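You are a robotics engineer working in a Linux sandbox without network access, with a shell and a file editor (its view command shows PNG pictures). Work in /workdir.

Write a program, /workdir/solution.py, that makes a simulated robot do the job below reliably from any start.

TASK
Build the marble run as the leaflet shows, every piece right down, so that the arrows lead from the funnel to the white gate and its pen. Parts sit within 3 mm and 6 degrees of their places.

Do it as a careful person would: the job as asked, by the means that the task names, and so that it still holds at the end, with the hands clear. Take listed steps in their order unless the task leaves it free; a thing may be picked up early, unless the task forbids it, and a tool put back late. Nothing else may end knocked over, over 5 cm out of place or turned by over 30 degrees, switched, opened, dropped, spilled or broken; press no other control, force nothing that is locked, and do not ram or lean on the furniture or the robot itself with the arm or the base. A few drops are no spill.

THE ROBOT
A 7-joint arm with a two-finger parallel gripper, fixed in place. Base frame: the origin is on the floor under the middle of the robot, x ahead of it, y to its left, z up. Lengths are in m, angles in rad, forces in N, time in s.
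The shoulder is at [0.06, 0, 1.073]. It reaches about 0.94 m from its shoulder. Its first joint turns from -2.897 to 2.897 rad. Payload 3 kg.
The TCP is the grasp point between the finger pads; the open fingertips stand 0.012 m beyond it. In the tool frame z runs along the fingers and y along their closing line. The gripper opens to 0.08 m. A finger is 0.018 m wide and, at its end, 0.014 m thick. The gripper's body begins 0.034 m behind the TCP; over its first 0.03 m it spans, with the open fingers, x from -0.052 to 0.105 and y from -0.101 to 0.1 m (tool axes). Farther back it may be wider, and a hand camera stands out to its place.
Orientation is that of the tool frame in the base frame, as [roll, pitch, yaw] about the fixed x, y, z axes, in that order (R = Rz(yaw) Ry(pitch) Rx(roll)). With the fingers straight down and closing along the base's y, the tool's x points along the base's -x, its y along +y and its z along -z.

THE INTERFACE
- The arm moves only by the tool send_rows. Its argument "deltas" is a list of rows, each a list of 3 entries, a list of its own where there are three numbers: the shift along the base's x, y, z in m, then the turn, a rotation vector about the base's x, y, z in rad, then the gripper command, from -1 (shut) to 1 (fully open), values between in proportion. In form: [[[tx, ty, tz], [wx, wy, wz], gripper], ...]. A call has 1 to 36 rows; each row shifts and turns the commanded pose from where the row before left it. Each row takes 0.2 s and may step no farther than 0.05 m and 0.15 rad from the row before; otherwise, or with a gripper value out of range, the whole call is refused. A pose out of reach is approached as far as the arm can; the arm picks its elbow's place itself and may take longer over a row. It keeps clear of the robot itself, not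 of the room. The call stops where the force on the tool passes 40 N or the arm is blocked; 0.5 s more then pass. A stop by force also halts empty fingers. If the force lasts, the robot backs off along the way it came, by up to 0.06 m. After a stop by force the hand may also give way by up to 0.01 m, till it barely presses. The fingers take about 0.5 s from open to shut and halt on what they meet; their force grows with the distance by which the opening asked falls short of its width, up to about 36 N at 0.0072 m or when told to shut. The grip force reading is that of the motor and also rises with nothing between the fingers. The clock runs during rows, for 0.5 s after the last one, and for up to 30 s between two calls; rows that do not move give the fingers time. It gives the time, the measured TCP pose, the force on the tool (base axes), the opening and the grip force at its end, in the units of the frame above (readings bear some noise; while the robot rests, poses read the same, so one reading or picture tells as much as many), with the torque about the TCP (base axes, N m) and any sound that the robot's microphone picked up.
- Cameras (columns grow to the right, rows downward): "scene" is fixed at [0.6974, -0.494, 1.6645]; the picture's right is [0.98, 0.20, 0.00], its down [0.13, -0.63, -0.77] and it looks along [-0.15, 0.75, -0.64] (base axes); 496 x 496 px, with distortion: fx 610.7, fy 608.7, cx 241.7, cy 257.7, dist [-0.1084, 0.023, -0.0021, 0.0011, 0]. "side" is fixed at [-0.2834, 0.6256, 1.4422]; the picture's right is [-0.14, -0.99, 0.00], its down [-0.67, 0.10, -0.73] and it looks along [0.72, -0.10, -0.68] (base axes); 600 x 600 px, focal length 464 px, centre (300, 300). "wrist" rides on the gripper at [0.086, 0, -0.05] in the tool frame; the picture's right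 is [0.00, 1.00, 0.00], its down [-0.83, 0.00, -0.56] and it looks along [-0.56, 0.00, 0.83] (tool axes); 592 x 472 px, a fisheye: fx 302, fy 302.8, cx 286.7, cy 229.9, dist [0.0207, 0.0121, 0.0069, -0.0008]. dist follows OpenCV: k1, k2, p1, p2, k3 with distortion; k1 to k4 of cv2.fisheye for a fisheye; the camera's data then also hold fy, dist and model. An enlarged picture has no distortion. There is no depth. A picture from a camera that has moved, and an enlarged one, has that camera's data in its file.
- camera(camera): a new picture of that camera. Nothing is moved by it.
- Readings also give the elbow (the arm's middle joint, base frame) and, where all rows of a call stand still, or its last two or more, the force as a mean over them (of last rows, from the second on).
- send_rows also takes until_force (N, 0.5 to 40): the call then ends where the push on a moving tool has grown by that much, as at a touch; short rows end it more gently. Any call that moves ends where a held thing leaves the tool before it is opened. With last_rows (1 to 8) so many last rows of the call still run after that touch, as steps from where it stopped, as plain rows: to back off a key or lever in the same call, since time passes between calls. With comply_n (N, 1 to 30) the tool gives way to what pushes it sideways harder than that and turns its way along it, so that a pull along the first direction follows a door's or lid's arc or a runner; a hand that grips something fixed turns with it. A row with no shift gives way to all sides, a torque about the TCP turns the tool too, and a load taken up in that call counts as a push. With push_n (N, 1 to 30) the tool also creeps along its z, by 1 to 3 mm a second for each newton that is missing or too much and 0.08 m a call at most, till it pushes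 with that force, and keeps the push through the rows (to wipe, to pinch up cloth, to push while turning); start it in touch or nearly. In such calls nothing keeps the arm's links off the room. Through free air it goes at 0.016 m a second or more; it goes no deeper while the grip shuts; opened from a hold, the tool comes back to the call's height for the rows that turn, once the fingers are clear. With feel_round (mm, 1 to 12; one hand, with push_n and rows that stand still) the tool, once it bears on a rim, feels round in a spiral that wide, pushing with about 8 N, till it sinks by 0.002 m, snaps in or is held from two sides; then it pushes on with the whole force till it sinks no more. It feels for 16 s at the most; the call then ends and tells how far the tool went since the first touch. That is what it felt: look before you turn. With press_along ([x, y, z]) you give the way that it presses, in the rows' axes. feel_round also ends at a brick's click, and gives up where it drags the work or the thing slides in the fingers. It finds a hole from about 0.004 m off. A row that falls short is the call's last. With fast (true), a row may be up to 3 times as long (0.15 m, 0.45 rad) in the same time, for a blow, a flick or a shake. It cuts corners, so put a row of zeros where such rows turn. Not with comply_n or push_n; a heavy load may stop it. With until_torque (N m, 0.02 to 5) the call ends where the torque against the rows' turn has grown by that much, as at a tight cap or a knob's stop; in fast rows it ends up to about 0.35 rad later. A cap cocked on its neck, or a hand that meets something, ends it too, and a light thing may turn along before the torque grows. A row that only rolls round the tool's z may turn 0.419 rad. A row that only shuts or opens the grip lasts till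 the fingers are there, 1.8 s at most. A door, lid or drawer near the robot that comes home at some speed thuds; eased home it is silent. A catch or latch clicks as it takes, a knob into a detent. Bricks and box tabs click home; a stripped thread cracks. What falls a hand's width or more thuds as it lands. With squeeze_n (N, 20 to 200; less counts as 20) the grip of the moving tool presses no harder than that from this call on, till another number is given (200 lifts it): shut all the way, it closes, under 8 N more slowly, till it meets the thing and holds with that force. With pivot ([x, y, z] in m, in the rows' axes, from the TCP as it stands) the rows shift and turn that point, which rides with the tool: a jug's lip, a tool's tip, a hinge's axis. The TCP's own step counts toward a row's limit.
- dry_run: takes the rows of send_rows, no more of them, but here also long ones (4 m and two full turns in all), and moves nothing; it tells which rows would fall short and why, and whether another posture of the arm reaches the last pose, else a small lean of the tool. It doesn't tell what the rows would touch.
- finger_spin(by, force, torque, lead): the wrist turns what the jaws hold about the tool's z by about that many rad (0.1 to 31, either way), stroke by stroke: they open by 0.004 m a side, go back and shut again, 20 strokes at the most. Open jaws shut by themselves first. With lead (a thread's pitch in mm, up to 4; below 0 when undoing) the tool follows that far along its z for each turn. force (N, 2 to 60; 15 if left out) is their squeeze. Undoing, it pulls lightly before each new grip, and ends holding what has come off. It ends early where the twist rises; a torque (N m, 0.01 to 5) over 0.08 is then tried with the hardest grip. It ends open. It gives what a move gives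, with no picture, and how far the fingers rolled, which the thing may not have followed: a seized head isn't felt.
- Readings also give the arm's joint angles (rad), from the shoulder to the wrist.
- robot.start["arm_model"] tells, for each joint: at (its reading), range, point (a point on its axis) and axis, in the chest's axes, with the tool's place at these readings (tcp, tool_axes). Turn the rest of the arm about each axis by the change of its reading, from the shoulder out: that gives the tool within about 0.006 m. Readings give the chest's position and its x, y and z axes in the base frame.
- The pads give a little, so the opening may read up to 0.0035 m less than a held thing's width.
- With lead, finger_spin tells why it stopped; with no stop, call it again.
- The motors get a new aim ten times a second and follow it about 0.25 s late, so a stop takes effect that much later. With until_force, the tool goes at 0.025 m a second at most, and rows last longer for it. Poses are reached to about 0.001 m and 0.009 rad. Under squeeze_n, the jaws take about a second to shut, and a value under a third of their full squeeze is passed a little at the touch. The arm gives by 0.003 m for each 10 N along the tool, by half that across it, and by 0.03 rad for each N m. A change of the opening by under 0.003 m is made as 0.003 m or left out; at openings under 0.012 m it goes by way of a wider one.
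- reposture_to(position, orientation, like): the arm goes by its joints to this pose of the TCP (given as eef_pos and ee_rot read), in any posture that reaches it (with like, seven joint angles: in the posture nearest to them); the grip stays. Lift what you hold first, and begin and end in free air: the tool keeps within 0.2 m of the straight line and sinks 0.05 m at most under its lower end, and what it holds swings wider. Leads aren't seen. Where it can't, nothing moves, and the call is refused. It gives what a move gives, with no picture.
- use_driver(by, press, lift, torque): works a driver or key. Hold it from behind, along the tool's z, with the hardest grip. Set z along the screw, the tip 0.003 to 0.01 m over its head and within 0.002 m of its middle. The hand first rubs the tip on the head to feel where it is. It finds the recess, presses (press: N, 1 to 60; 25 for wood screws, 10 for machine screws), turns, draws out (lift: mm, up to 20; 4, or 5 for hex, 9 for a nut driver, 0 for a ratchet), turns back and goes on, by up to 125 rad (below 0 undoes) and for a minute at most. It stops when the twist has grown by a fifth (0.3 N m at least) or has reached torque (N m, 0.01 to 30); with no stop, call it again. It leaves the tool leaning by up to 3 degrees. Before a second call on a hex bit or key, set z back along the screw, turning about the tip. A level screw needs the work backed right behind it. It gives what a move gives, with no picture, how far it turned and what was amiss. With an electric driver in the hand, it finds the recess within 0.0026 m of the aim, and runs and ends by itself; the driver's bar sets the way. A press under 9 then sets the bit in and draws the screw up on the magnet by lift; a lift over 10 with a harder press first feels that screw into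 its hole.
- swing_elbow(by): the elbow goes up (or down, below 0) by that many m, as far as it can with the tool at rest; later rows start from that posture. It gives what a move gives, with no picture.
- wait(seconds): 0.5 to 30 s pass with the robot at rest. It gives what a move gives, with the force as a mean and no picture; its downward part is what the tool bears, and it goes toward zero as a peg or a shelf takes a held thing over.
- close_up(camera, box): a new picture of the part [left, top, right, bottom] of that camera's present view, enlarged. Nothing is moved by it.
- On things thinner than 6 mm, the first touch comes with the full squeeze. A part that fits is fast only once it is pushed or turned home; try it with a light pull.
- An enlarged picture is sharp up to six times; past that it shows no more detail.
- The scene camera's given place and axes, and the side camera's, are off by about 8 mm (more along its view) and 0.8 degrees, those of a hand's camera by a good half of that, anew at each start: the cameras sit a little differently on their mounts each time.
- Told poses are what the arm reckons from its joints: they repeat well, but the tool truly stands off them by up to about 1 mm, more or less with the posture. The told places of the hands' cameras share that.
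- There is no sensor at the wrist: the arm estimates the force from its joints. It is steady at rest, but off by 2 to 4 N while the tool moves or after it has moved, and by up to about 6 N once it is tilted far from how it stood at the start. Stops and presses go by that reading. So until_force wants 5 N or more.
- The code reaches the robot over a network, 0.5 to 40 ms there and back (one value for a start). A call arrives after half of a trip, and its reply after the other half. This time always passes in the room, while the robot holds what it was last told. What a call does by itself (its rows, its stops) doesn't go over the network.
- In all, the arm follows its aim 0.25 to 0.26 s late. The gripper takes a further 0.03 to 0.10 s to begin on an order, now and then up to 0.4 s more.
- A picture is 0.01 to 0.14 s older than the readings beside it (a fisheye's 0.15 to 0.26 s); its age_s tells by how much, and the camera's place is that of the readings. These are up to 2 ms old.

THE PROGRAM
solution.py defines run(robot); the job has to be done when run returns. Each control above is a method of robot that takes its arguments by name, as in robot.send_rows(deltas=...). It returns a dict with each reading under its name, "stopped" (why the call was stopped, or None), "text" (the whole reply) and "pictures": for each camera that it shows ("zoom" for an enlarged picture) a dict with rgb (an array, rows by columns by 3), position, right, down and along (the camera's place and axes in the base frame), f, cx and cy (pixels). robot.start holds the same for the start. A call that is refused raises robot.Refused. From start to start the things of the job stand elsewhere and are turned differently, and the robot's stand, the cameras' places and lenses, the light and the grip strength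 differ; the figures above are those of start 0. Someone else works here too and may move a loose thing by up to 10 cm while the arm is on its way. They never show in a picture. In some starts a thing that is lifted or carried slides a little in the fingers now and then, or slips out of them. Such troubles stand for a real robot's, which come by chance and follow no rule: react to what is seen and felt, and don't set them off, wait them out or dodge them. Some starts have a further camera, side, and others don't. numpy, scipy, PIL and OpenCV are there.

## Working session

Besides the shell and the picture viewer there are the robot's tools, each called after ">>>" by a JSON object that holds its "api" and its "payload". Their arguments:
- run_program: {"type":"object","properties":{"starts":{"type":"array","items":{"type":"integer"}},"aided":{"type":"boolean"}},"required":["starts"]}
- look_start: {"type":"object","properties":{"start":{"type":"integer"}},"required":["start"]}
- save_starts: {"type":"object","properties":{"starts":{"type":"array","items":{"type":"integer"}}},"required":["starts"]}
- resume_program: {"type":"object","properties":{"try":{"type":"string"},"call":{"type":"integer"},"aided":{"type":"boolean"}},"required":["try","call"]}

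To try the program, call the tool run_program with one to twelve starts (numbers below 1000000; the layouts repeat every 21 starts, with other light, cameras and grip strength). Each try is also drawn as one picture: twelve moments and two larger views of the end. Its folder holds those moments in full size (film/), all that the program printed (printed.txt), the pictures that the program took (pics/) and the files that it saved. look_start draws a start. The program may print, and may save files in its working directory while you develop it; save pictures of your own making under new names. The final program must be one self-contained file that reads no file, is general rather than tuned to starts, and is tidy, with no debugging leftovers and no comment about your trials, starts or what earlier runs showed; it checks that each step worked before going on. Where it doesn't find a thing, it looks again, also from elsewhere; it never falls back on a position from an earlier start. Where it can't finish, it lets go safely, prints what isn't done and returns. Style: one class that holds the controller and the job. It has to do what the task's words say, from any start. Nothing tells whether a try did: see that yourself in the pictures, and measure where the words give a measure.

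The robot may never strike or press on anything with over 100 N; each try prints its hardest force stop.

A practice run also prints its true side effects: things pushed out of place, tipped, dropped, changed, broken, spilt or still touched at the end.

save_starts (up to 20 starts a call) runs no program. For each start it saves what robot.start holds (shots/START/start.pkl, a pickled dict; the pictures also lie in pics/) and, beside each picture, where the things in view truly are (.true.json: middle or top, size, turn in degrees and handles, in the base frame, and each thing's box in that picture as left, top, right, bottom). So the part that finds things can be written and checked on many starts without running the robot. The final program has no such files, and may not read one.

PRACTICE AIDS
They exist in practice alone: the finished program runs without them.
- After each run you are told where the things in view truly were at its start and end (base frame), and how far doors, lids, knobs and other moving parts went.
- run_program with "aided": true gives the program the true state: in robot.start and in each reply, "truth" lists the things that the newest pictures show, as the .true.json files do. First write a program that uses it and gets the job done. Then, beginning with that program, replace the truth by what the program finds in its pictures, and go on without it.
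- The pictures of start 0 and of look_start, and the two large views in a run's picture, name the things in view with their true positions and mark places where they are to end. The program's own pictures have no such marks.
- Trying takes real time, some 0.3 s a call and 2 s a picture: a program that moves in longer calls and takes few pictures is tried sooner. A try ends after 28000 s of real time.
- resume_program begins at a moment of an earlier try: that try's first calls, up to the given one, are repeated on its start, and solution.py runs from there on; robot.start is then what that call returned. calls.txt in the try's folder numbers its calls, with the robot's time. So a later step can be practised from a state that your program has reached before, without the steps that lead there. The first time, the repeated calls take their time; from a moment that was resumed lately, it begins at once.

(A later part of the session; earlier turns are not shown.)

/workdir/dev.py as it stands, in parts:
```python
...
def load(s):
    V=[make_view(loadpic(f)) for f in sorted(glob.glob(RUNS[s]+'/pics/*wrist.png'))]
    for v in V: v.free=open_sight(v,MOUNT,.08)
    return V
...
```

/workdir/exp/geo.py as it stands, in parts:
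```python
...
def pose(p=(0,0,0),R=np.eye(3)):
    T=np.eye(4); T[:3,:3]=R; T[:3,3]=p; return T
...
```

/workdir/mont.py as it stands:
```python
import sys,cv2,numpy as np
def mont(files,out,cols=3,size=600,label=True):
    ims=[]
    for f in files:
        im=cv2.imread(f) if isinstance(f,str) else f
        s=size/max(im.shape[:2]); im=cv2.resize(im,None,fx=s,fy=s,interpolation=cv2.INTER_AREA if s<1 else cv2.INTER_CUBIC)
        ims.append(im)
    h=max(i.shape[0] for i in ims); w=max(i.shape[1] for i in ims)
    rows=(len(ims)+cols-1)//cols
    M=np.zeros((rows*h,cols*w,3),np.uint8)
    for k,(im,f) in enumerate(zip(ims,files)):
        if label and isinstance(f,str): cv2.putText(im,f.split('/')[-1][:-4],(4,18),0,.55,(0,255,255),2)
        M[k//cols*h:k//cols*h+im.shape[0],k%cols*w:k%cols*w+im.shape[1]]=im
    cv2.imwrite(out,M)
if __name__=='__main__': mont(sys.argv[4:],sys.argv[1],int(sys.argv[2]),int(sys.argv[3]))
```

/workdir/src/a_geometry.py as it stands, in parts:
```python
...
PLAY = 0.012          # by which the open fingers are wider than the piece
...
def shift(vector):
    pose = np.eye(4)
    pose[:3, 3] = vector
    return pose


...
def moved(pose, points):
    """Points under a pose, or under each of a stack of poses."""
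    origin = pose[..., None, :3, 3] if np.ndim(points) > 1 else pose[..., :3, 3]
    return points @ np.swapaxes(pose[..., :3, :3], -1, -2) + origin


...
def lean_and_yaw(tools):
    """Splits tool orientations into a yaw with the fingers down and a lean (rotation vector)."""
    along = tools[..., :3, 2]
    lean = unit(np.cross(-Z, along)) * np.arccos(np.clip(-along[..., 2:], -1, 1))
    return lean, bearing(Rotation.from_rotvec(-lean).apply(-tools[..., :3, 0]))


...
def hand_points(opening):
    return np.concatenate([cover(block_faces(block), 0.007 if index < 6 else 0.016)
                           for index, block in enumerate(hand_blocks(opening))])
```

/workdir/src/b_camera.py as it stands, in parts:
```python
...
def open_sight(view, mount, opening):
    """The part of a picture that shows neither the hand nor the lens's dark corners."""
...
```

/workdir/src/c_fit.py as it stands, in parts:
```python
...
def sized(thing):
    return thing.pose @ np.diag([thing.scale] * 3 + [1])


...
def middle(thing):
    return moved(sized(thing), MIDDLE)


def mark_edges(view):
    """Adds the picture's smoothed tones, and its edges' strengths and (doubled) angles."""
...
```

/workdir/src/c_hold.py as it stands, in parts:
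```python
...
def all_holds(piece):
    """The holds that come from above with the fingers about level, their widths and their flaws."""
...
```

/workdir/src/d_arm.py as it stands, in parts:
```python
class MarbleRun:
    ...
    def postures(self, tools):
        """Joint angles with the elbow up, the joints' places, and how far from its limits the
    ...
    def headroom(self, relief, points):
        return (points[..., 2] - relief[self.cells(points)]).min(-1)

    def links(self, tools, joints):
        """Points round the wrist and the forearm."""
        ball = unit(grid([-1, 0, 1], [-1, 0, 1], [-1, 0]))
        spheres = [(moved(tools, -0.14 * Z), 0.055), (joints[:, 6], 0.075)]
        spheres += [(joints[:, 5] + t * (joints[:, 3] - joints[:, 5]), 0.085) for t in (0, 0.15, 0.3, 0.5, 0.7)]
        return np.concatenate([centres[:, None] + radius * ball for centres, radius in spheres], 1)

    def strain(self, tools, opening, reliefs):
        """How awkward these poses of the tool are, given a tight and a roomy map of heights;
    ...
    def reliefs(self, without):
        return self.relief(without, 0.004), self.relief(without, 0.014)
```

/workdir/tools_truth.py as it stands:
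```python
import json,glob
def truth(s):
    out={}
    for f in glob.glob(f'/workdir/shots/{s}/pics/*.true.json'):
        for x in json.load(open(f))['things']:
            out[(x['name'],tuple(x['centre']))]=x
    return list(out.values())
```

>>> {"api": "run_program", "payload": {"starts": [1,4,15]}}

```text
start 1: the program ran to its end; ended at 897 s after 620 calls; force stops 0; side effects: none; picture: runs/011_start1/film.png
truly, at the start (base frame, m): marble run base middle [0.448, 0.392, 0.765], turned -44.0 degrees; blue marble tube middle [0.236, 0.704, 0.778], turned -137.0 degrees; blue marble tube middle [0.26, 0.562, 0.778], turned 88.0 degrees; white marble gate middle [0.457, 0.191, 0.778], turned -104.0 degrees; blue marble tube middle [0.144, 0.574, 0.778], turned 47.0 degrees; red marble chute middle [0.676, 0.402, 0.776], turned 111.0 degrees; green marble chute middle [0.387, 0.652, 0.778], turned 135.0 degrees; yellow marble tube middle [0.531, 0.149, 0.778], turned 66.0 degrees; orange marble chute middle [0.577, 0.505, 0.776], turned -130.0 degrees; yellow marble tube middle [0.427, 0.264, 0.778], turned -158.0 degrees; purple marble chute middle [0.778, 0.171, 0.776], turned -47.0 degrees; teal marble spire middle [0.359, 0.329, 0.781], turned -16.0 degrees; yellow marble tube middle [0.595, 0.254, 0.778], turned -67.0 degrees; pink marble funnel middle [0.656, 0.18, 0.777], turned 178.0 degrees
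truly, at the end (base frame, m): marble run base middle [0.448, 0.391, 0.765], turned -44.0 degrees; blue marble tube middle [0.385, 0.492, 0.828], turned -168.0 degrees; blue marble tube middle [0.384, 0.493, 0.79], turned 34.0 degrees; white marble gate middle [0.551, 0.332, 0.79], turned -44.0 degrees; blue marble tube middle [0.468, 0.412, 0.79], turned -3.0 degrees; red marble chute middle [0.51, 0.372, 0.828], turned -44.0 degrees; green marble chute middle [0.426, 0.452, 0.866], turned -44.0 degrees; yellow marble tube middle [0.552, 0.332, 0.979], turned 6.0 degrees; orange marble chute middle [0.426, 0.453, 0.903], turned 137.0 degrees; yellow marble tube middle [0.551, 0.332, 0.903], turned 155.0 degrees; purple marble chute middle [0.51, 0.372, 0.941], turned 136.0 degrees; teal marble spire middle [0.384, 0.493, 0.943], turned -62.0 degrees; yellow marble tube middle [0.551, 0.332, 0.866], turned -74.0 degrees; pink marble funnel middle [0.552, 0.332, 1.016], turned 151.0 degrees; blue work board middle [0.453, 0.397, 0.752], turned -44.0 degrees
Setback: the red chute isn't where it was built in.
Setback: the blue tube isn't where it was built in.
Setback: the green chute isn't where it was.

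start 4: the program ran to its end; ended at 281 s after 178 calls; force stops 2, the hardest at 54 N; side effects: marble tube1 is still touched; picture: runs/011_start4/film.png
truly, at the start (base frame, m): marble run base middle [0.435, 0.35, 0.762], turned -48.0 degrees; blue marble tube middle [0.167, 0.371, 0.762], turned 129.0 degrees; blue marble tube middle [0.317, 0.586, 0.774], turned 82.0 degrees; white marble gate middle [0.432, 0.163, 0.774], turned -151.0 degrees; blue marble tube middle [0.199, 0.472, 0.774], turned 151.0 degrees; red marble chute middle [0.699, 0.243, 0.772], turned -138.0 degrees; green marble chute middle [0.361, 0.646, 0.774], turned 135.0 degrees; yellow marble tube middle [0.468, 0.068, 0.769], turned -94.0 degrees; orange marble chute middle [0.18, 0.573, 0.774], turned -148.0 degrees; yellow marble tube middle [0.776, 0.076, 0.769], turned -6.0 degrees; purple marble chute middle [0.554, 0.426, 0.774], turned 125.0 degrees; teal marble spire middle [0.284, 0.228, 0.759], turned -160.0 degrees; yellow marble tube middle [0.677, 0.076, 0.774], turned 69.0 degrees; pink marble funnel middle [0.585, 0.165, 0.773], turned -43.0 degrees
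truly, at the end (base frame, m): marble run base middle [0.435, 0.351, 0.762], turned -49.0 degrees; blue marble tube middle [0.225, 0.439, 0.826], turned -105.0 degrees; blue marble tube middle [0.384, 0.451, 0.785], turned -159.0 degrees; white marble gate middle [0.529, 0.286, 0.785], turned 24.0 degrees; blue marble tube middle [0.456, 0.369, 0.785], turned 140.0 degrees; red marble chute middle [0.699, 0.243, 0.772], turned -138.0 degrees; green marble chute middle [0.361, 0.646, 0.774], turned 135.0 degrees; yellow marble tube middle [0.468, 0.068, 0.769], turned -94.0 degrees; orange marble chute middle [0.167, 0.582, 0.774], turned -146.0 degrees; yellow marble tube middle [0.776, 0.076, 0.769], turned -6.0 degrees; purple marble chute middle [0.554, 0.426, 0.774], turned 125.0 degrees; teal marble spire middle [0.284, 0.228, 0.759], turned -160.0 degrees; yellow marble tube middle [0.677, 0.076, 0.774], turned 69.0 degrees; pink marble funnel middle [0.585, 0.165, 0.773], turned -43.0 degrees; blue work board middle [0.44, 0.355, 0.749], turned -48.0 degrees; marble run leaflet middle [0.512, 0.728, 0.879], turned -39.0 degrees
Setback: the blue tube has slid too far in the hand.
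Setback: the blue tube has slid too far in the hand.
Setback: the arm was held up on its way.
Setback: the blue tube has slid too far in the hand.
Setback: the blue tube has slid too far in the hand.
Setback: the blue tube has slid too far in the hand.
Setback: the blue tube has slid too far in the hand.
Setback: the blue tube has slid too far in the hand.
Setback: the blue tube has slid too far in the hand.
Setback: the blue tube has slid too far in the hand.
Setback: the blue tube has slid too far in the hand.
Not done: the blue tube of storey 2.
Not done: the red chute of storey 2.
Not done: the green chute of storey 3.
Not done: the yellow tube of storey 3.
Not done: the orange chute of storey 4.
Not done: the yellow tube of storey 4.
Not done: the teal spire of storey 5.
Not done: the purple chute of storey 5.
Not done: the yellow tube of storey 6.
Not done: the pink funnel of storey 7.

start 15: the program ran to its end; ended at 899 s after 547 calls; force stops 0; side effects: none; picture: runs/011_start15/film.png
truly, at the start (base frame, m): marble run base middle [0.374, 0.354, 0.763], turned -41.0 degrees; blue marble tube middle [0.04, 0.49, 0.776], turned -73.0 degrees; blue marble tube middle [0.182, 0.538, 0.776], turned 83.0 degrees; white marble gate middle [0.509, 0.119, 0.776], turned 55.0 degrees; blue marble tube middle [0.155, 0.389, 0.776], turned -16.0 degrees; red marble chute middle [0.69, 0.022, 0.763], turned -135.0 degrees; green marble chute middle [0.293, 0.609, 0.776], turned -45.0 degrees; yellow marble tube middle [0.378, 0.18, 0.776], turned 46.0 degrees; orange marble chute middle [0.244, 0.561, 0.776], turned -45.0 degrees; yellow marble tube middle [0.492, 0.054, 0.776], turned -41.0 degrees; purple marble chute middle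 [0.519, 0.229, 0.776], turned -140.0 degrees; teal marble spire middle [0.195, 0.344, 0.778], turned 92.0 degrees; yellow marble tube middle [0.703, 0.311, 0.763], turned 139.0 degrees; pink marble funnel middle [0.589, 0.144, 0.775], turned -59.0 degrees; blue work board middle [0.4, 0.342, 0.749], turned -45.0 degrees
truly, at the end (base frame, m): marble run base middle [0.374, 0.354, 0.763], turned -41.0 degrees; blue marble tube middle [0.306, 0.454, 0.826], turned -115.0 degrees; blue marble tube middle [0.306, 0.453, 0.788], turned 54.0 degrees; white marble gate middle [0.481, 0.299, 0.788], turned -42.0 degrees; blue marble tube middle [0.393, 0.376, 0.788], turned -64.0 degrees; red marble chute middle [0.685, 0.026, 0.763], turned -138.0 degrees; green marble chute middle [0.293, 0.609, 0.776], turned -45.0 degrees; yellow marble tube middle [0.378, 0.18, 0.776], turned 46.0 degrees; orange marble chute middle [0.244, 0.561, 0.776], turned -45.0 degrees; yellow marble tube middle [0.492, 0.054, 0.776], turned -41.0 degrees; purple marble chute middle [0.519, 0.229, 0.776], turned -140.0 degrees; teal marble spire middle [0.195, 0.344, 0.778], turned 92.0 degrees; yellow marble tube middle [0.703, 0.311, 0.763], turned 139.0 degrees; pink marble funnel middle [0.589, 0.144, 0.775], turned -59.0 degrees; pink t-shirt middle [0.953, 0.157, 0.778], its own corners (two of the hem, then the upper outer ends) [[1.013, 0.106, 0.748], [0.956, 0.15, 0.748], [0.987, 0.262, 0.747], [0.939, 0.064, 0.747]], the middle of its top edge [0.909, 0.232, 0.751], 20% lying open; blue work board middle [0.4, 0.342, 0.749], turned -45.0 degrees
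Setback: the blue tube isn't where it was.
Setback: the fingers met something on their way down.
Setback: the fingers met something on their way down.
Setback: the fingers met something on their way down.
Setback: the fingers met something on their way down.
Setback: the fingers met something on their way down.
Setback: the fingers met something on their way down.
Setback: the fingers met something on their way down.
Setback: the fingers met something on their way down.
Setback: the fingers met something on their way down.
Setback: the fingers met something on their way down.
Not done: the red chute of storey 2.
Not done: the green chute of storey 3.
Not done: the yellow tube of storey 3.
Not done: the orange chute of storey 4.
Not done: the yellow tube of storey 4.
Not done: the teal spire of storey 5.
Not done: the purple chute of storey 5.
Not done: the yellow tube of storey 6.
Not done: the pink funnel of storey 7.
```

```bash
cd /workdir && python lg.py 011 | cut -c1-260
```

```text
== 011_start1
SURVEY scale 1.051 base (447.7 390.9 765.5) (-44.0) missing []
0 blue t0 fin (0.2 0.0)  L0.3 w34.1 L0.7 seat[-0.1, 0.3, 0.4]
1 blue t0 fin (0.2 0.0)  L0.7 w34.2 L1.1 seat[-0.3, 0.3, 0.3]
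2 white t0 fin (9.5 10.0)  L0.1 w34.2 L-1.1 seat[0.2, -0.1, 0.1] yaw-0.1
3 blue t0 fin (0.1 0.0)  L-1.1 w33.6 L0.4 seat[-0.7, 0.2, 0.3]
4 red t3 fin (2.4 5.0)  L0.7 w25.3 L0.4 seat[0.0, 0.2, 0.4] yaw0.2
5 green t0 fin (5.1 5.0)  L0.6 w25.3 <sock red -0.06 0.0 [83]>
[312] SETBACK the red chute isnt where it was built in pic 84 [<module>, run, build, advance, insert, socket_pose]
 L0.3 <revi blue 0.35 1.1 [90, 91, 89, 88]>
SURVEY scale 1.051 base (447.8 390.8 765.7) (-43.9) missing []
5 green t0 fin (5.0 5.0)  L0.5 w24.6 <sock blue 0.0 0.0 [98]>
[385] SETBACK the blue tube isnt where it was built in pic 99 [<module>, run, build, advance, insert, socket_pose]
 L2.8 <revi blue 0.33 0.8 [105, 106, 103, 104]>
SURVEY scale 1.051 base (447.7 390.6 765.9) (-44.0) missing []
5 green t0 fin (10.1 10.0)  <pick green -0.0 0.1 [112]>
[442] SETBACK the green chute isnt where it was pic 112 [_run_code, <module>, run, build, advance, pick]
 <revi blue 0.34 1.1 [118, 119, 116, 117]> <revi green -0.0 0.8 [118, 117]>
SURVEY scale 1.051 base (447.7 390.7 766.0) (-44.0) missing []
5 green t0 fin (10.1 10.0)  L-0.8 w25.3 L-0.3 seat[0.7, -0.2, 0.4] yaw0.1
6 yellow t0 fin (5.1 5.0)  L-0.1 w33.3 L0.2 seat[0.1, 0.1, 0.8]
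7 orange t3 fin (2.2 5.0)  L-0.5 w25.3 L1.0
[601]    follow True False short (-0.5 1.0 -0.0) q [1.8, 0.4, -0.9, 2.1, 0.3, 0.9, 1.5] F [-0.6, 0.9, -0.1]
[606]    follow True False short (0.3 0.3 -0.8) q [1.7, -0.1, -0.9, 2.2, -0.1, 0.9, -0.5] F [0.2, -0.1, -0.6]
 seat[0.3, 0.4, 0.9] yaw0.2
8 yellow t0 fin (9.8 10.0)  L-0.4 w34.2 L-0.2 seat[0.4, -0.4, -0.0]
9 teal t0 fin (10.1 10.0)  L-1.0 w32.3 L0.1 seat[-0.0, 0.7, 0.8]
10 purple t3 fin (7.2 10.0)  L0.3 w25.3 L0.7 seat[0.6, 0.2, 1.0] yaw-0.2
11 yellow t0 fin (4.8 5.0)  L-0.2 w34.2 L0.7 seat[1.3, 0.3, -0.3]
12 pink t0 fin (0.2 0.0)  L0.5 w61.4 L0.8 seat[1.3, 0.5, 0.4]
[951] END 13 clock 896.9
   min insp 0.64 pick -0.0 hold 0.48 track 0.29 conf 0.73 sock -0.06 revi -0.0 worst [1.4, -0.1]
== 011_start4
SURVEY scale 1.0001 base (435.0 350.2 762.7) (-48.4) missing []
0 blue t0 fin (5.3 5.0)  L-0.4 w32.7 L1.2 seat[0.0, 0.3, 0.4]
1 blue t0 fin (9.7 10.0)  L-0.3 w31.7 L0.2 seat[-0.1, 0.7, -0.1]
2 white t0 fin (20.2 20.0)  L-0.5 w32.4 L0.0 seat[-0.2, 0.3, -0.0] yaw-1.1
3 blue t89 fin (15.0 90.0)  L0.4 w31.5
[209] SETBACK the blue tube has slid too far in the hand pic 60 [<module>, run, build, advance, insert, tool_for]
[217] SETBACK the blue tube has slid too far in the hand pic 60 [<module>, run, build, free_hand, set_down, tool_for]
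[223]    follow False stopped in row 6: the force on the tool passed its limit at 40 N (the readings are from after the stop); the c short (-0.8 -1.0 -4.0) q [1.7, 1.0, -0.2, 1.5, -0.6, 2.0, -0.5] F [
[223] SETBACK the arm was held up on its way pic 60 [<module>, run, build, free_hand, set_down, travel]
[226] SETBACK the blue tube has slid too far in the hand pic 60 [<module>, run, build, free_hand, set_down, tool_for]
[231] SETBACK the blue tube has slid too far in the hand pic 60 [<module>, run, build, free_hand, set_down, tool_for]
[232]    follow False stopped in row 1: the force on the tool passed its limit at 54 N (the readings are from after the stop); the c short (-0.8 0.4 49.5) q [1.7, 1.0, -0.2, 1.5, -0.6, 2.0, -0.5] F [0
[235] SETBACK the blue tube has slid too far in the hand pic 60 [<module>, run, build, free_hand, set_down, tool_for]
[239] SETBACK the blue tube has slid too far in the hand pic 60 [<module>, run, build, free_hand, set_down, tool_for]
[243] SETBACK the blue tube has slid too far in the hand pic 60 [<module>, run, build, free_hand, set_down, tool_for]
[247] SETBACK the blue tube has slid too far in the hand pic 60 [<module>, run, build, free_hand, set_down, tool_for]
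[250] SETBACK the blue tube has slid too far in the hand pic 60 [<module>, run, build, free_hand, set_down, tool_for]
[254] SETBACK the blue tube has slid too far in the hand pic 60 [<module>, run, build, free_hand, set_down, tool_for]
[254] END 3 clock 280.9
   min insp 0.71 pick 0.52 hold 0.71 track 0.5 conf 0.66 sock 0.49 worst [0.7, -1.1]
== 011_start15
SURVEY scale 1.0582 base (373.6 353.7 763.7) (-41.4) missing []
0 blue t0 fin (4.7 5.0)  <pick blue 0.01 0.3 [22]>
[102] SETBACK the blue tube isnt where it was pic 22 [_run_code, <module>, run, build, advance, pick]
[124]    follow True False short (-0.4 0.1 -0.9) q [0.9, 0.4, -0.9, 1.9, 0.1, 1.1, -1.2] F [1.9, -0.4, 1.9]
 <revi blue -0.03 0.5 [27, 25, 26, 29, 24]>
SURVEY scale 1.0582 base (373.6 353.8 764.1) (-41.4) missing []
0 blue t1 fin (4.8 5.0)  L0.5 w33.7 L0.6 seat[0.3, -0.3, 0.8]
1 blue t0 fin (9.9 10.0)  L0.1 w34.3 L0.1 seat[-0.3, 0.2, 0.3]
[208]    follow True False short (-0.1 0.7 -0.1) q [1.3, 0.2, -1.2, 2.4, 0.3, 0.7, -2.2] F [-0.1, 0.6, 1.0]
2 white t0 fin (10.0 10.0) 
[217]    follow True False short (1.1 -0.0 -0.3) q [1.2, 0.4, -0.9, 2.4, 0.3, 0.6, -1.1] F [2.4, 1.0, 1.2]
[219]    follow True False short (-0.1 -0.1 -0.8) q [1.2, 0.4, -0.8, 2.4, 0.3, 0.6, -1.1] F [0.3, 0.6, 0.8]
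 L-0.0 w34.5 L0.5 seat[-0.7, 0.2, 0.7] yaw-1.1
3 blue t0 fin (9.7 10.0)  L0.1 w34.2 L1.2 seat[0.2, 1.0, 0.6]
[286]    follow True False short (-0.3 -0.4 -0.7) q [1.1, 0.6, -1.0, 2.0, 0.6, 0.8, 0.7] F [0.0, 0.0, 0.4]
4 red t90 park (45.0 45.0)  L18.5
[299] SETBACK the fingers met something on their way down pic 83 [_run_code, <module>, run, build, advance, pick]
 <revi blue 0.37 1.4 [86, 89, 87, 88, 90]> <revi yellow 0.38 0.7 [85, 86, 89]>
SURVEY scale 1.0582 base (373.2 354.0 763.1) (-41.3) missing []
4 red t90 park (45.0 45.0)  L17.0
[341] SETBACK the fingers met something on their way down pic 96 [_run_code, <module>, run, build, advance, pick]
SURVEY scale 1.0582 base (373.6 354.1 763.5) (-41.4) missing []
4 red t90 park (45.1 45.0)  L17.8
[385] SETBACK the fingers met something on their way down pic 109 [_run_code, <module>, run, build, advance, pick]
SURVEY scale 1.0582 base (373.5 353.9 764.1) (-41.4) missing []
4 red t90 park (50.0 40.0)  L17.3
[430] SETBACK the fingers met something on their way down pic 122 [_run_code, <module>, run, build, advance, pick]
SURVEY scale 1.0582 base (373.5 354.0 763.6) (-41.3) missing []
4 red t90 park (45.0 45.0)  L17.5
[472] SETBACK the fingers met something on their way down pic 135 [_run_code, <module>, run, build, advance, pick]
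 <revi blue 0.35 1.2 [141, 138, 140, 139, 142]>
SURVEY scale 1.0582 base (373.6 354.0 763.7) (-41.4) missing []
4 red t90 park (50.0 40.0)  L17.1
[515] SETBACK the fingers met something on their way down pic 148 [_run_code, <module>, run, build, advance, pick]
 <revi blue 0.32 1.4 [154, 151, 153, 155, 156]>
SURVEY scale 1.0582 base (373.0 353.8 763.7) (-41.3) missing []
4 red t90 park (49.9 40.0)  L17.3
[559] SETBACK the fingers met something on their way down pic 161 [_run_code, <module>, run, build, advance, pick]
 <revi blue 0.34 1.5 [167, 165, 168, 166]>
SURVEY scale 1.0582 base (373.6 353.9 763.5) (-41.4) missing []
4 red t90 park (50.0 40.0)  L17.3
[600] SETBACK the fingers met something on their way down pic 174 [_run_code, <module>, run, build, advance, pick]
 <revi blue 0.38 1.4 [180, 177, 179, 181, 182]>
SURVEY scale 1.0582 base (373.4 353.8 764.3) (-41.4) missing []
4 red t90 park (45.1 45.0)  L17.0
[643] SETBACK the fingers met something on their way down pic 187 [_run_code, <module>, run, build, advance, pick]
 <revi blue 0.39 1.1 [193, 190, 192, 194, 195]>
SURVEY scale 1.0582 base (373.4 354.4 764.6) (-41.4) missing []
4 red t90 park (50.1 40.0)  L17.6
[684] SETBACK the fingers met something on their way down pic 200 [_run_code, <module>, run, build, advance, pick]
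[684] END 4 clock 898.7
   min insp 0.72 pick 0.01 track 0.59 revi -0.03 hold 0.78 conf 0.67 sock 0.82 worst [1.2, -1.1]
```

View /workdir/runs/011_start1/film.png

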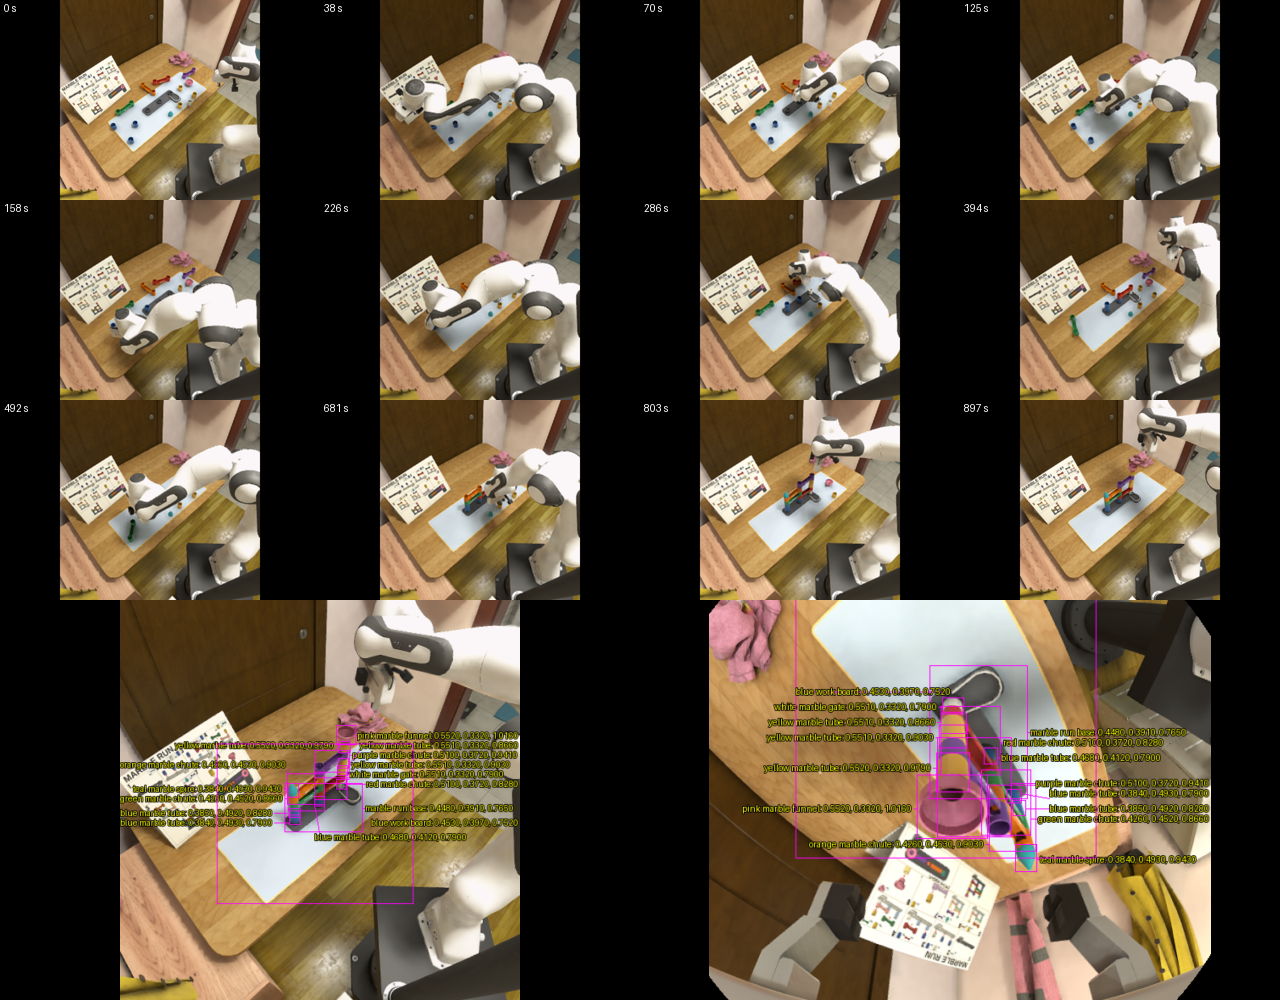

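```bash
cd /workdir && python mont.py /tmp/m.png 3 400 runs/011_start1/v083.jpg runs/011_start1/v098.jpg runs/011_start1/v112.jpg runs/011_start15/v022.jpg runs/011_start15/v083.jpg runs/011_start4/v059.jpg; grep -n "" runs/011_start4/log.txt | sed -n '50,75p' | cut -c1-220
```

```text
50:[171]    refit measure_hold white 0.79 (0.0 -0.0 0.0)(0.0 -0.0 0.2) [49]
51:[176]   lower (0.0) xy (-0.4 -0.2)
52:[185]   track True (0.1 -0.2 -0.9)(0.2 0.0 -0.2) 0.62
53:[185]    refit confirm white 0.66 (-0.0 -0.1 -0.9)(-0.8 0.6 -1.3) [51, 53]
54:[185]    refit confirm white 0.70 (0.0 0.2 -0.1)(1.4 -0.5 0.1) [51, 53]
55:[185]   seated 2 white True (-0.2 0.3 -0.0)(0.7 0.2 -1.1)
56:[192]    refit inspect blue 0.77 (-0.1 0.2 -0.6)(2.7 1.9 -0.7) [55, 57]
57:[192]    refit inspect blue 0.77 (0.0 0.1 0.0)(0.8 1.1 -0.0) [55, 57]
58:[193] PLAN 3 blue tube (165.6 370.8 762.3) tilt 89 final hold (-2.4 6.6 33.0) leans (15.0 90.0) clock 222.2
59:[196]    refit pick blue 0.75 (-0.9 0.7 0.4)(-0.1 -0.6 0.1) [58]
60:[199]   lower (0.4) xy (-0.9 0.3)
61:[200]   grip 0.0315 21.0
62:[208]    refit measure_hold blue 0.61 (-1.2 -0.7 -0.9)(0.4 2.9 -1.4) [59]
63:[208]    refit measure_hold blue 0.79 (-0.3 -1.0 1.1)(0.3 0.4 -0.9) [59]
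64:[208]    refit measure_hold blue 0.80 (-0.0 -0.0 0.0)(-0.0 -0.0 -0.4) [59]
65:[209]   track True (-1.2 -0.3 -0.1)(-0.0 -0.0 0.1) 0.56
66:[209]    refit socket_pose blue 0.49 (-0.1 -0.3 0.0)(-0.6 1.3 -1.0) [59]
67:[209] SETBACK the blue tube has slid too far in the hand pic 60 ['<module>', 'run', 'build', 'advance', 'insert', 'tool_for']
68:[217] SETBACK the blue tube has slid too far in the hand pic 60 ['<module>', 'run', 'build', 'free_hand', 'set_down', 'tool_for']
69:[223]    follow False stopped in row 6: the force on the tool passed its limit at 40 N (the readings are from after the stop); the c short (-0.8 -1.0 -4.0) q [1.7, 1.0, -0.2, 1.5, -0.6, 2.0, -0.5] F [2.7, -1.0, 3.3]
70:[223] SETBACK the arm was held up on its way pic 60 ['<module>', 'run', 'build', 'free_hand', 'set_down', 'travel']
71:[226] SETBACK the blue tube has slid too far in the hand pic 60 ['<module>', 'run', 'build', 'free_hand', 'set_down', 'tool_for']
72:[231] SETBACK the blue tube has slid too far in the hand pic 60 ['<module>', 'run', 'build', 'free_hand', 'set_down', 'tool_for']
73:[232]    follow False stopped in row 1: the force on the tool passed its limit at 54 N (the readings are from after the stop); the c short (-0.8 0.4 49.5) q [1.7, 1.0, -0.2, 1.5, -0.6, 2.0, -0.5] F [0.7, -1.5, -3.6]
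74:[235] SETBACK the blue tube has slid too far in the hand pic 60 ['<module>', 'run', 'build', 'free_hand', 'set_down', 'tool_for']
75:[239] SETBACK the blue tube has slid too far in the hand pic 60 ['<module>', 'run', 'build', 'free_hand', 'set_down', 'tool_for']
```

View /tmp/m.png

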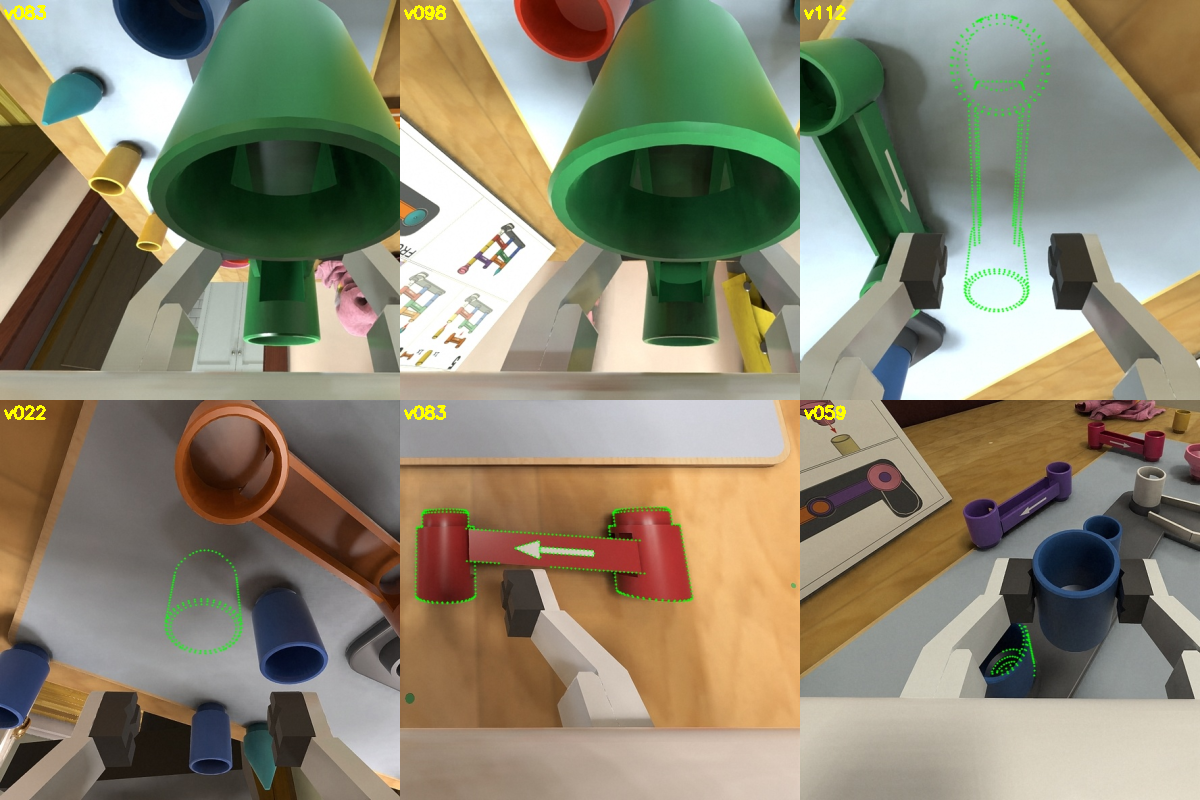

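View /workdir/runs/011_start4/film.png

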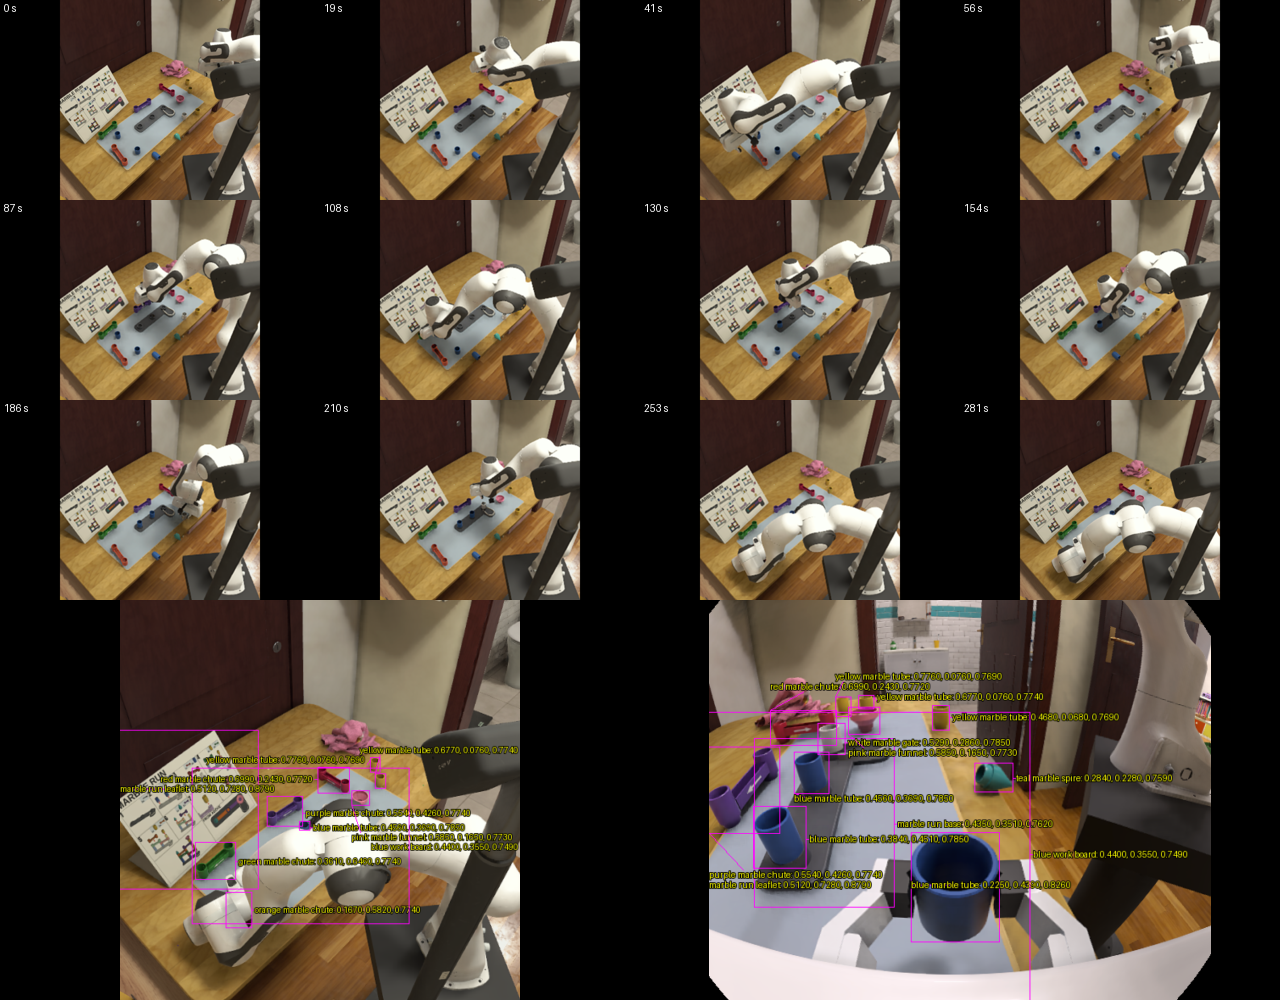

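```bash
cd /workdir && sed -n '36,50p' runs/011_start4/log.txt | cut -c1-200; python mont.py /tmp/m.png 4 330 runs/011_start4/v043.jpg runs/011_start4/v045.jpg runs/011_start4/v046.jpg runs/011_start4/v049.jpg runs/011_start4/v051.jpg runs/011_start4/v053.jpg runs/011_start15/v064.jpg runs/011_start15/v066.jpg; ls runs/011_start4/*.pkl
```

```text
[145]    refit confirm blue 0.76 (0.1 -0.1 0.1)(0.9 -0.6 6.0) [39, 41]
[145]   seated 1 blue True (-0.1 0.7 -0.1)(-1.6 0.3 50.5)
[152]    refit inspect white 0.71 (0.9 0.8 -1.3)(0.3 -0.2 -5.9) [43, 45]
[152]    refit inspect white 0.76 (-0.0 0.1 -0.0)(0.1 -0.0 -0.0) [43, 45]
[152] PLAN 2 white gate (432.7 163.8 776.0) tilt 0 final hold (-1.0 -0.1 35.8) leans (20.2 20.0) clock 174.4
[156]    refit pick white 0.52 (0.6 -0.9 -0.9)(-1.7 -1.6 1.4) [46]
[158]   lower (-0.5) xy (0.2 -0.5)
[160]   grip 0.0324 20.9
[168]    refit measure_hold white 0.48 (-1.6 1.1 -0.4)(0.9 -0.5 -2.8) [47]
[168]    refit measure_hold white 0.75 (-2.0 2.1 -3.4)(0.0 0.1 -0.1) [47]
[168]    refit measure_hold white 0.75 (-0.0 -0.0 -0.0)(-0.0 0.0 0.4) [47]
[169]   track True (-0.5 0.9 0.9)(-0.0 0.0 0.0) 0.50
[171]    refit measure_hold white 0.79 (0.2 0.1 -0.1)(0.1 0.0 -0.3) [49]
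[171]    refit measure_hold white 0.59 (-0.7 1.0 -1.0)(1.0 0.4 -8.1) [49]
[171]    refit measure_hold white 0.79 (0.0 -0.0 0.0)(0.0 -0.0 0.2) [49]
runs/011_start4/state017.pkl
runs/011_start4/state060.pkl
runs/011_start4/views.pkl
```

View /tmp/m.png

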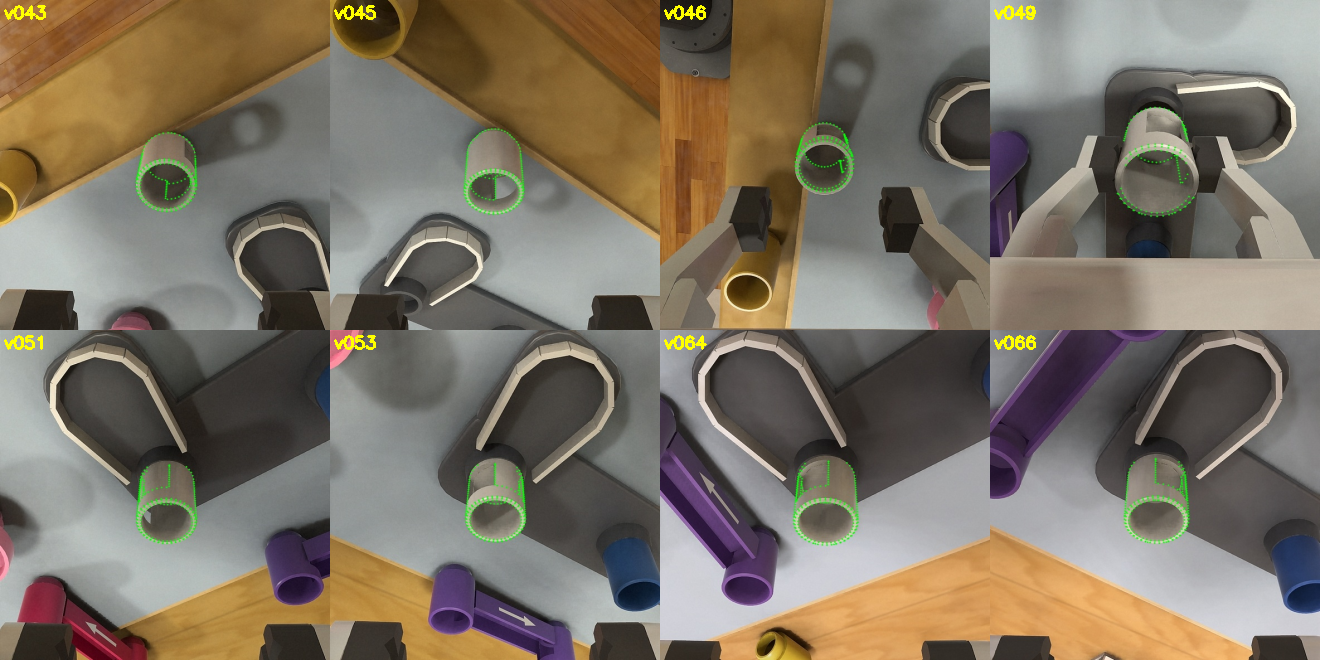

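```bash
cd /workdir && cat >> dev.py <<'E'
def records(run):
    R={}; f=open(f'/workdir/runs/{run}/views.pkl','rb')
    while True:
        try: r=pickle.load(f)
        except EOFError: return R
        R[r[0].n]=r
_R={}
def at(run,n):
    """(controller, view) at picture n of a run"""
    if run not in _R: _R[run]=records(run)
    v,w,tool,base,pieces,held,hold=pickle.loads(pickle.dumps(_R[run][n]))
    s=MarbleRun.__new__(MarbleRun); vars(s).update(pickle.load(open(sorted(glob.glob(f'/workdir/runs/{run}/state*.pkl'))[0],'rb')))
    s.base,s.pieces,s.held,s.hold=base,pieces,held,hold
    s.reading.update(eef_pos=tool[:3,3],ee_rot=Rotation.from_matrix(tool[:3,:3]).as_euler('xyz'),gripper_width=w)
    v.rgb=cv2.imdecode(v.rgb,1); v.pose=v.told@s.seat; v.free=open_sight(v,s.mount@s.seat,w)
    return s,mark_edges(v)
def pc(s,colour,near=None): return min((p for p in s.pieces if p.colour==colour and p.pose is not None),key=lambda p:0 if near is None else norm(middle(p)[:2]-near))
def tile(ims,cols,f='/tmp/m.png'):
    ims=list(ims); ims+=[0*ims[0]]*(-len(ims)%cols); cv2.imwrite(f,np.vstack([np.hstack(ims[i:i+cols]) for i in range(0,len(ims),cols)]))
E
cat > exp/p2.py <<'E'
exec(open('/workdir/dev.py').read())
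s,v=at('011_start4',58); p=pc(s,'blue',(0.167,.371)); print(p.pose, s.board.pose[2,3], s.ground.min(), s.shoulder)
print(s.arm.range)
rel=s.reliefs(p); holds,widths,flaws=all_holds(p)
tools=p.pose@holds; lean=np.degrees(norm(lean_and_yaw(tools)[0],axis=1)); put=np.degrees(np.arccos(-holds[:,2,2]))
st=s.strain(tools,widths[0]+PLAY,rel); q,J,spare=s.postures(tools)
for a in range(20,100,5):
    k=(abs(put-a)<1)&(abs(tools[:,2,1])<.1)&(flaws==.3)
    for i in np.flatnonzero(k):
        hand=hand_points(.044)
        print(a,round(lean[i]),'camup',tools[i,2,0].round(2),'strain',st[i].round(1),'spare',spare[i].round(2),q[i].round(1),'head',(s.headroom(rel[0],moved(tools[i],hand))*1e3).round(),(s.headroom(rel[0],s.links(tools[i:i+1],J[i:i+1]))*1e3).round())
print(open('/workdir/runs/011_start15/log.txt').read().split('PLAN 4')[1][:400])
s,v=at('011_start15',83); p=pc(s,'red'); print(p.pose); print(s.tool()); print(inv(sized(p))@shift(-.055*Z)@s.tool())
E
export OMP_NUM_THREADS=1 OPENBLAS_NUM_THREADS=1; python exp/p2.py
```

```text
[[ 0.621  0.057 -0.782  0.184]
 [-0.78  -0.058 -0.624  0.386]
 [-0.081  0.997  0.009  0.762]
 [ 0.     0.     0.     1.   ]] 0.7526009362849755 0.7466009 [0.06  0.    1.073]
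[[-2.862  2.862]
 [-1.728  1.728]
 [-2.862  2.862]
 [ 0.105  3.037]
 [-2.862  2.862]
 [-0.576  3.124]
 [-3.648  2.077]]
25 64 camup -0.9 strain inf spare -1.12 [ 1.7  0.5  0.   2.7 -2.2  1.2  3.2] head -51.0 [-15.]
25 64 camup 0.9 strain inf spare -0.17 [ 1.7  0.5  0.   2.7 -2.2  1.2  0.1] head -11.0 [-15.]
30 59 camup -0.86 strain inf spare -1.08 [ 1.6  0.4  0.   2.7 -2.2  1.   3.2] head -41.0 [-7.]
30 59 camup 0.86 strain inf spare -0.2 [ 1.6  0.4  0.   2.7 -2.2  1.   0. ] head -6.0 [-7.]
35 54 camup -0.81 strain inf spare -1.04 [ 1.6  0.4  0.   2.7 -2.2  0.9  3.1] head -31.0 [1.]
35 54 camup 0.81 strain inf spare -0.23 [ 1.6  0.4  0.   2.7 -2.2  0.9 -0. ] head 0.0 [1.]
40 49 camup -0.76 strain inf spare -0.99 [ 1.5  0.3  0.   2.7 -2.3  0.8  3.1] head -23.0 [8.]
40 49 camup 0.76 strain inf spare -0.26 [ 1.5  0.3  0.   2.7 -2.3  0.8 -0.1] head 3.0 [8.]
45 44 camup -0.7 strain inf spare -0.95 [ 1.5  0.3  0.   2.7 -2.3  0.7  3. ] head -14.0 [14.]
45 44 camup 0.7 strain inf spare -0.27 [ 1.5  0.3  0.   2.7 -2.3  0.7 -0.1] head 3.0 [14.]
50 39 camup -0.64 strain inf spare -0.89 [ 1.4  0.3  0.   2.7 -2.3  0.6  3. ] head -6.0 [20.]
50 39 camup 0.64 strain inf spare -0.27 [ 1.4  0.3  0.   2.7 -2.3  0.6 -0.2] head 3.0 [20.]
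55 34 camup -0.57 strain inf spare -0.83 [ 1.4  0.3  0.   2.7 -2.3  0.5  2.9] head 3.0 [26.]
55 34 camup 0.57 strain inf spare -0.26 [ 1.4  0.3  0.   2.7 -2.3  0.5 -0.2] head 3.0 [26.]
60 29 camup -0.49 strain inf spare -0.75 [ 1.3  0.3  0.   2.6 -2.2  0.4  2.8] head 4.0 [30.]
60 29 camup 0.49 strain inf spare -0.22 [ 1.3  0.3  0.   2.6 -2.2  0.4 -0.3] head 4.0 [31.]
65 24 camup -0.41 strain inf spare -0.63 [ 1.3  0.3  0.   2.6 -2.2  0.3  2.7] head 4.0 [35.]
65 24 camup 0.41 strain inf spare -0.15 [ 1.3  0.3  0.   2.6 -2.2  0.3 -0.4] head 4.0 [35.]
70 19 camup -0.33 strain inf spare -0.47 [ 1.2  0.3  0.   2.6 -2.   0.2  2.5] head 4.0 [38.]
70 19 camup 0.33 strain inf spare -0.03 [ 1.2  0.3  0.   2.6 -2.   0.2 -0.6] head 4.0 [38.]
75 14 camup -0.25 strain inf spare -0.22 [ 1.2  0.4  0.   2.6 -1.8  0.1  2.3] head 5.0 [41.]
75 14 camup 0.25 strain inf spare -0.08 [ 1.2  0.4  0.   2.6 -1.8  0.1 -0.8] head 5.0 [41.]
80 9 camup -0.16 strain inf spare -0.13 [ 1.1  0.4  0.   2.6 -1.5  0.1  1.9] head 5.0 [42.]
80 9 camup 0.16 strain inf spare -0.13 [ 1.1  0.4  0.   2.6 -1.5  0.1 -1.2] head 5.0 [42.]
85 4 camup -0.08 strain inf spare -0.16 [ 1.1  0.3  0.   2.7 -0.9  0.   1.4] head 6.0 [44.]
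85 4 camup 0.08 strain inf spare -0.16 [ 1.1  0.3  0.   2.7 -0.9  0.  -1.7] head 6.0 [44.]
90 1 camup 0.01 strain inf spare -0.11 [1.3 0.3 0.  2.8 0.1 0.1 0.6] head 7.0 [44.]
90 1 camup -0.01 strain inf spare -0.11 [ 1.3  0.3  0.   2.8  0.1  0.1 -2.5] head 7.0 [44.]
95 6 camup 0.1 strain inf spare 0.01 [1.3 0.3 0.  2.7 0.3 0.2 0.4] head 6.0 [43.]
95 6 camup -0.1 strain inf spare 0.01 [ 1.3  0.3  0.   2.7  0.3  0.2 -2.8] head 6.0 [43.]
 red chute (691.3 21.1 763.0) tilt 90 park(137.1 472.1 753.0) hold (58.2 -2.1 39.2) leans (45.0 45.0) clock 333.3
[296]    refit pick red 0.78 (0.8 0.3 0.5)(0.4 -0.4 0.2) [83]
[299]   lower (18.5) xy (0.4 0.3)
[299] SETBACK the fingers met something on their way down pic 83 ['_run_code', '<module>', 'run', 'build', 'advance', 'pick']
[324]   track True (-0.3 -0.1 -0.3)(-0.0 0.0 0.1) 0.59
[324]    
[[-0.703 -0.007  0.711  0.673]
 [-0.711 -0.006 -0.703  0.039]
 [ 0.009 -1.    -0.001  0.763]
 [ 0.     0.     0.     1.   ]]
[[-0.496  0.707 -0.504  0.661]
 [ 0.505  0.707  0.496 -0.029]
 [ 0.707 -0.009 -0.707  0.821]
 [ 0.     0.     0.     1.   ]]
[[-0.004 -0.945 -0.004  0.054]
 [-0.668  0.     0.669 -0.003]
 [-0.669  0.006 -0.668  0.037]
 [ 0.     0.     0.     1.   ]]
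```

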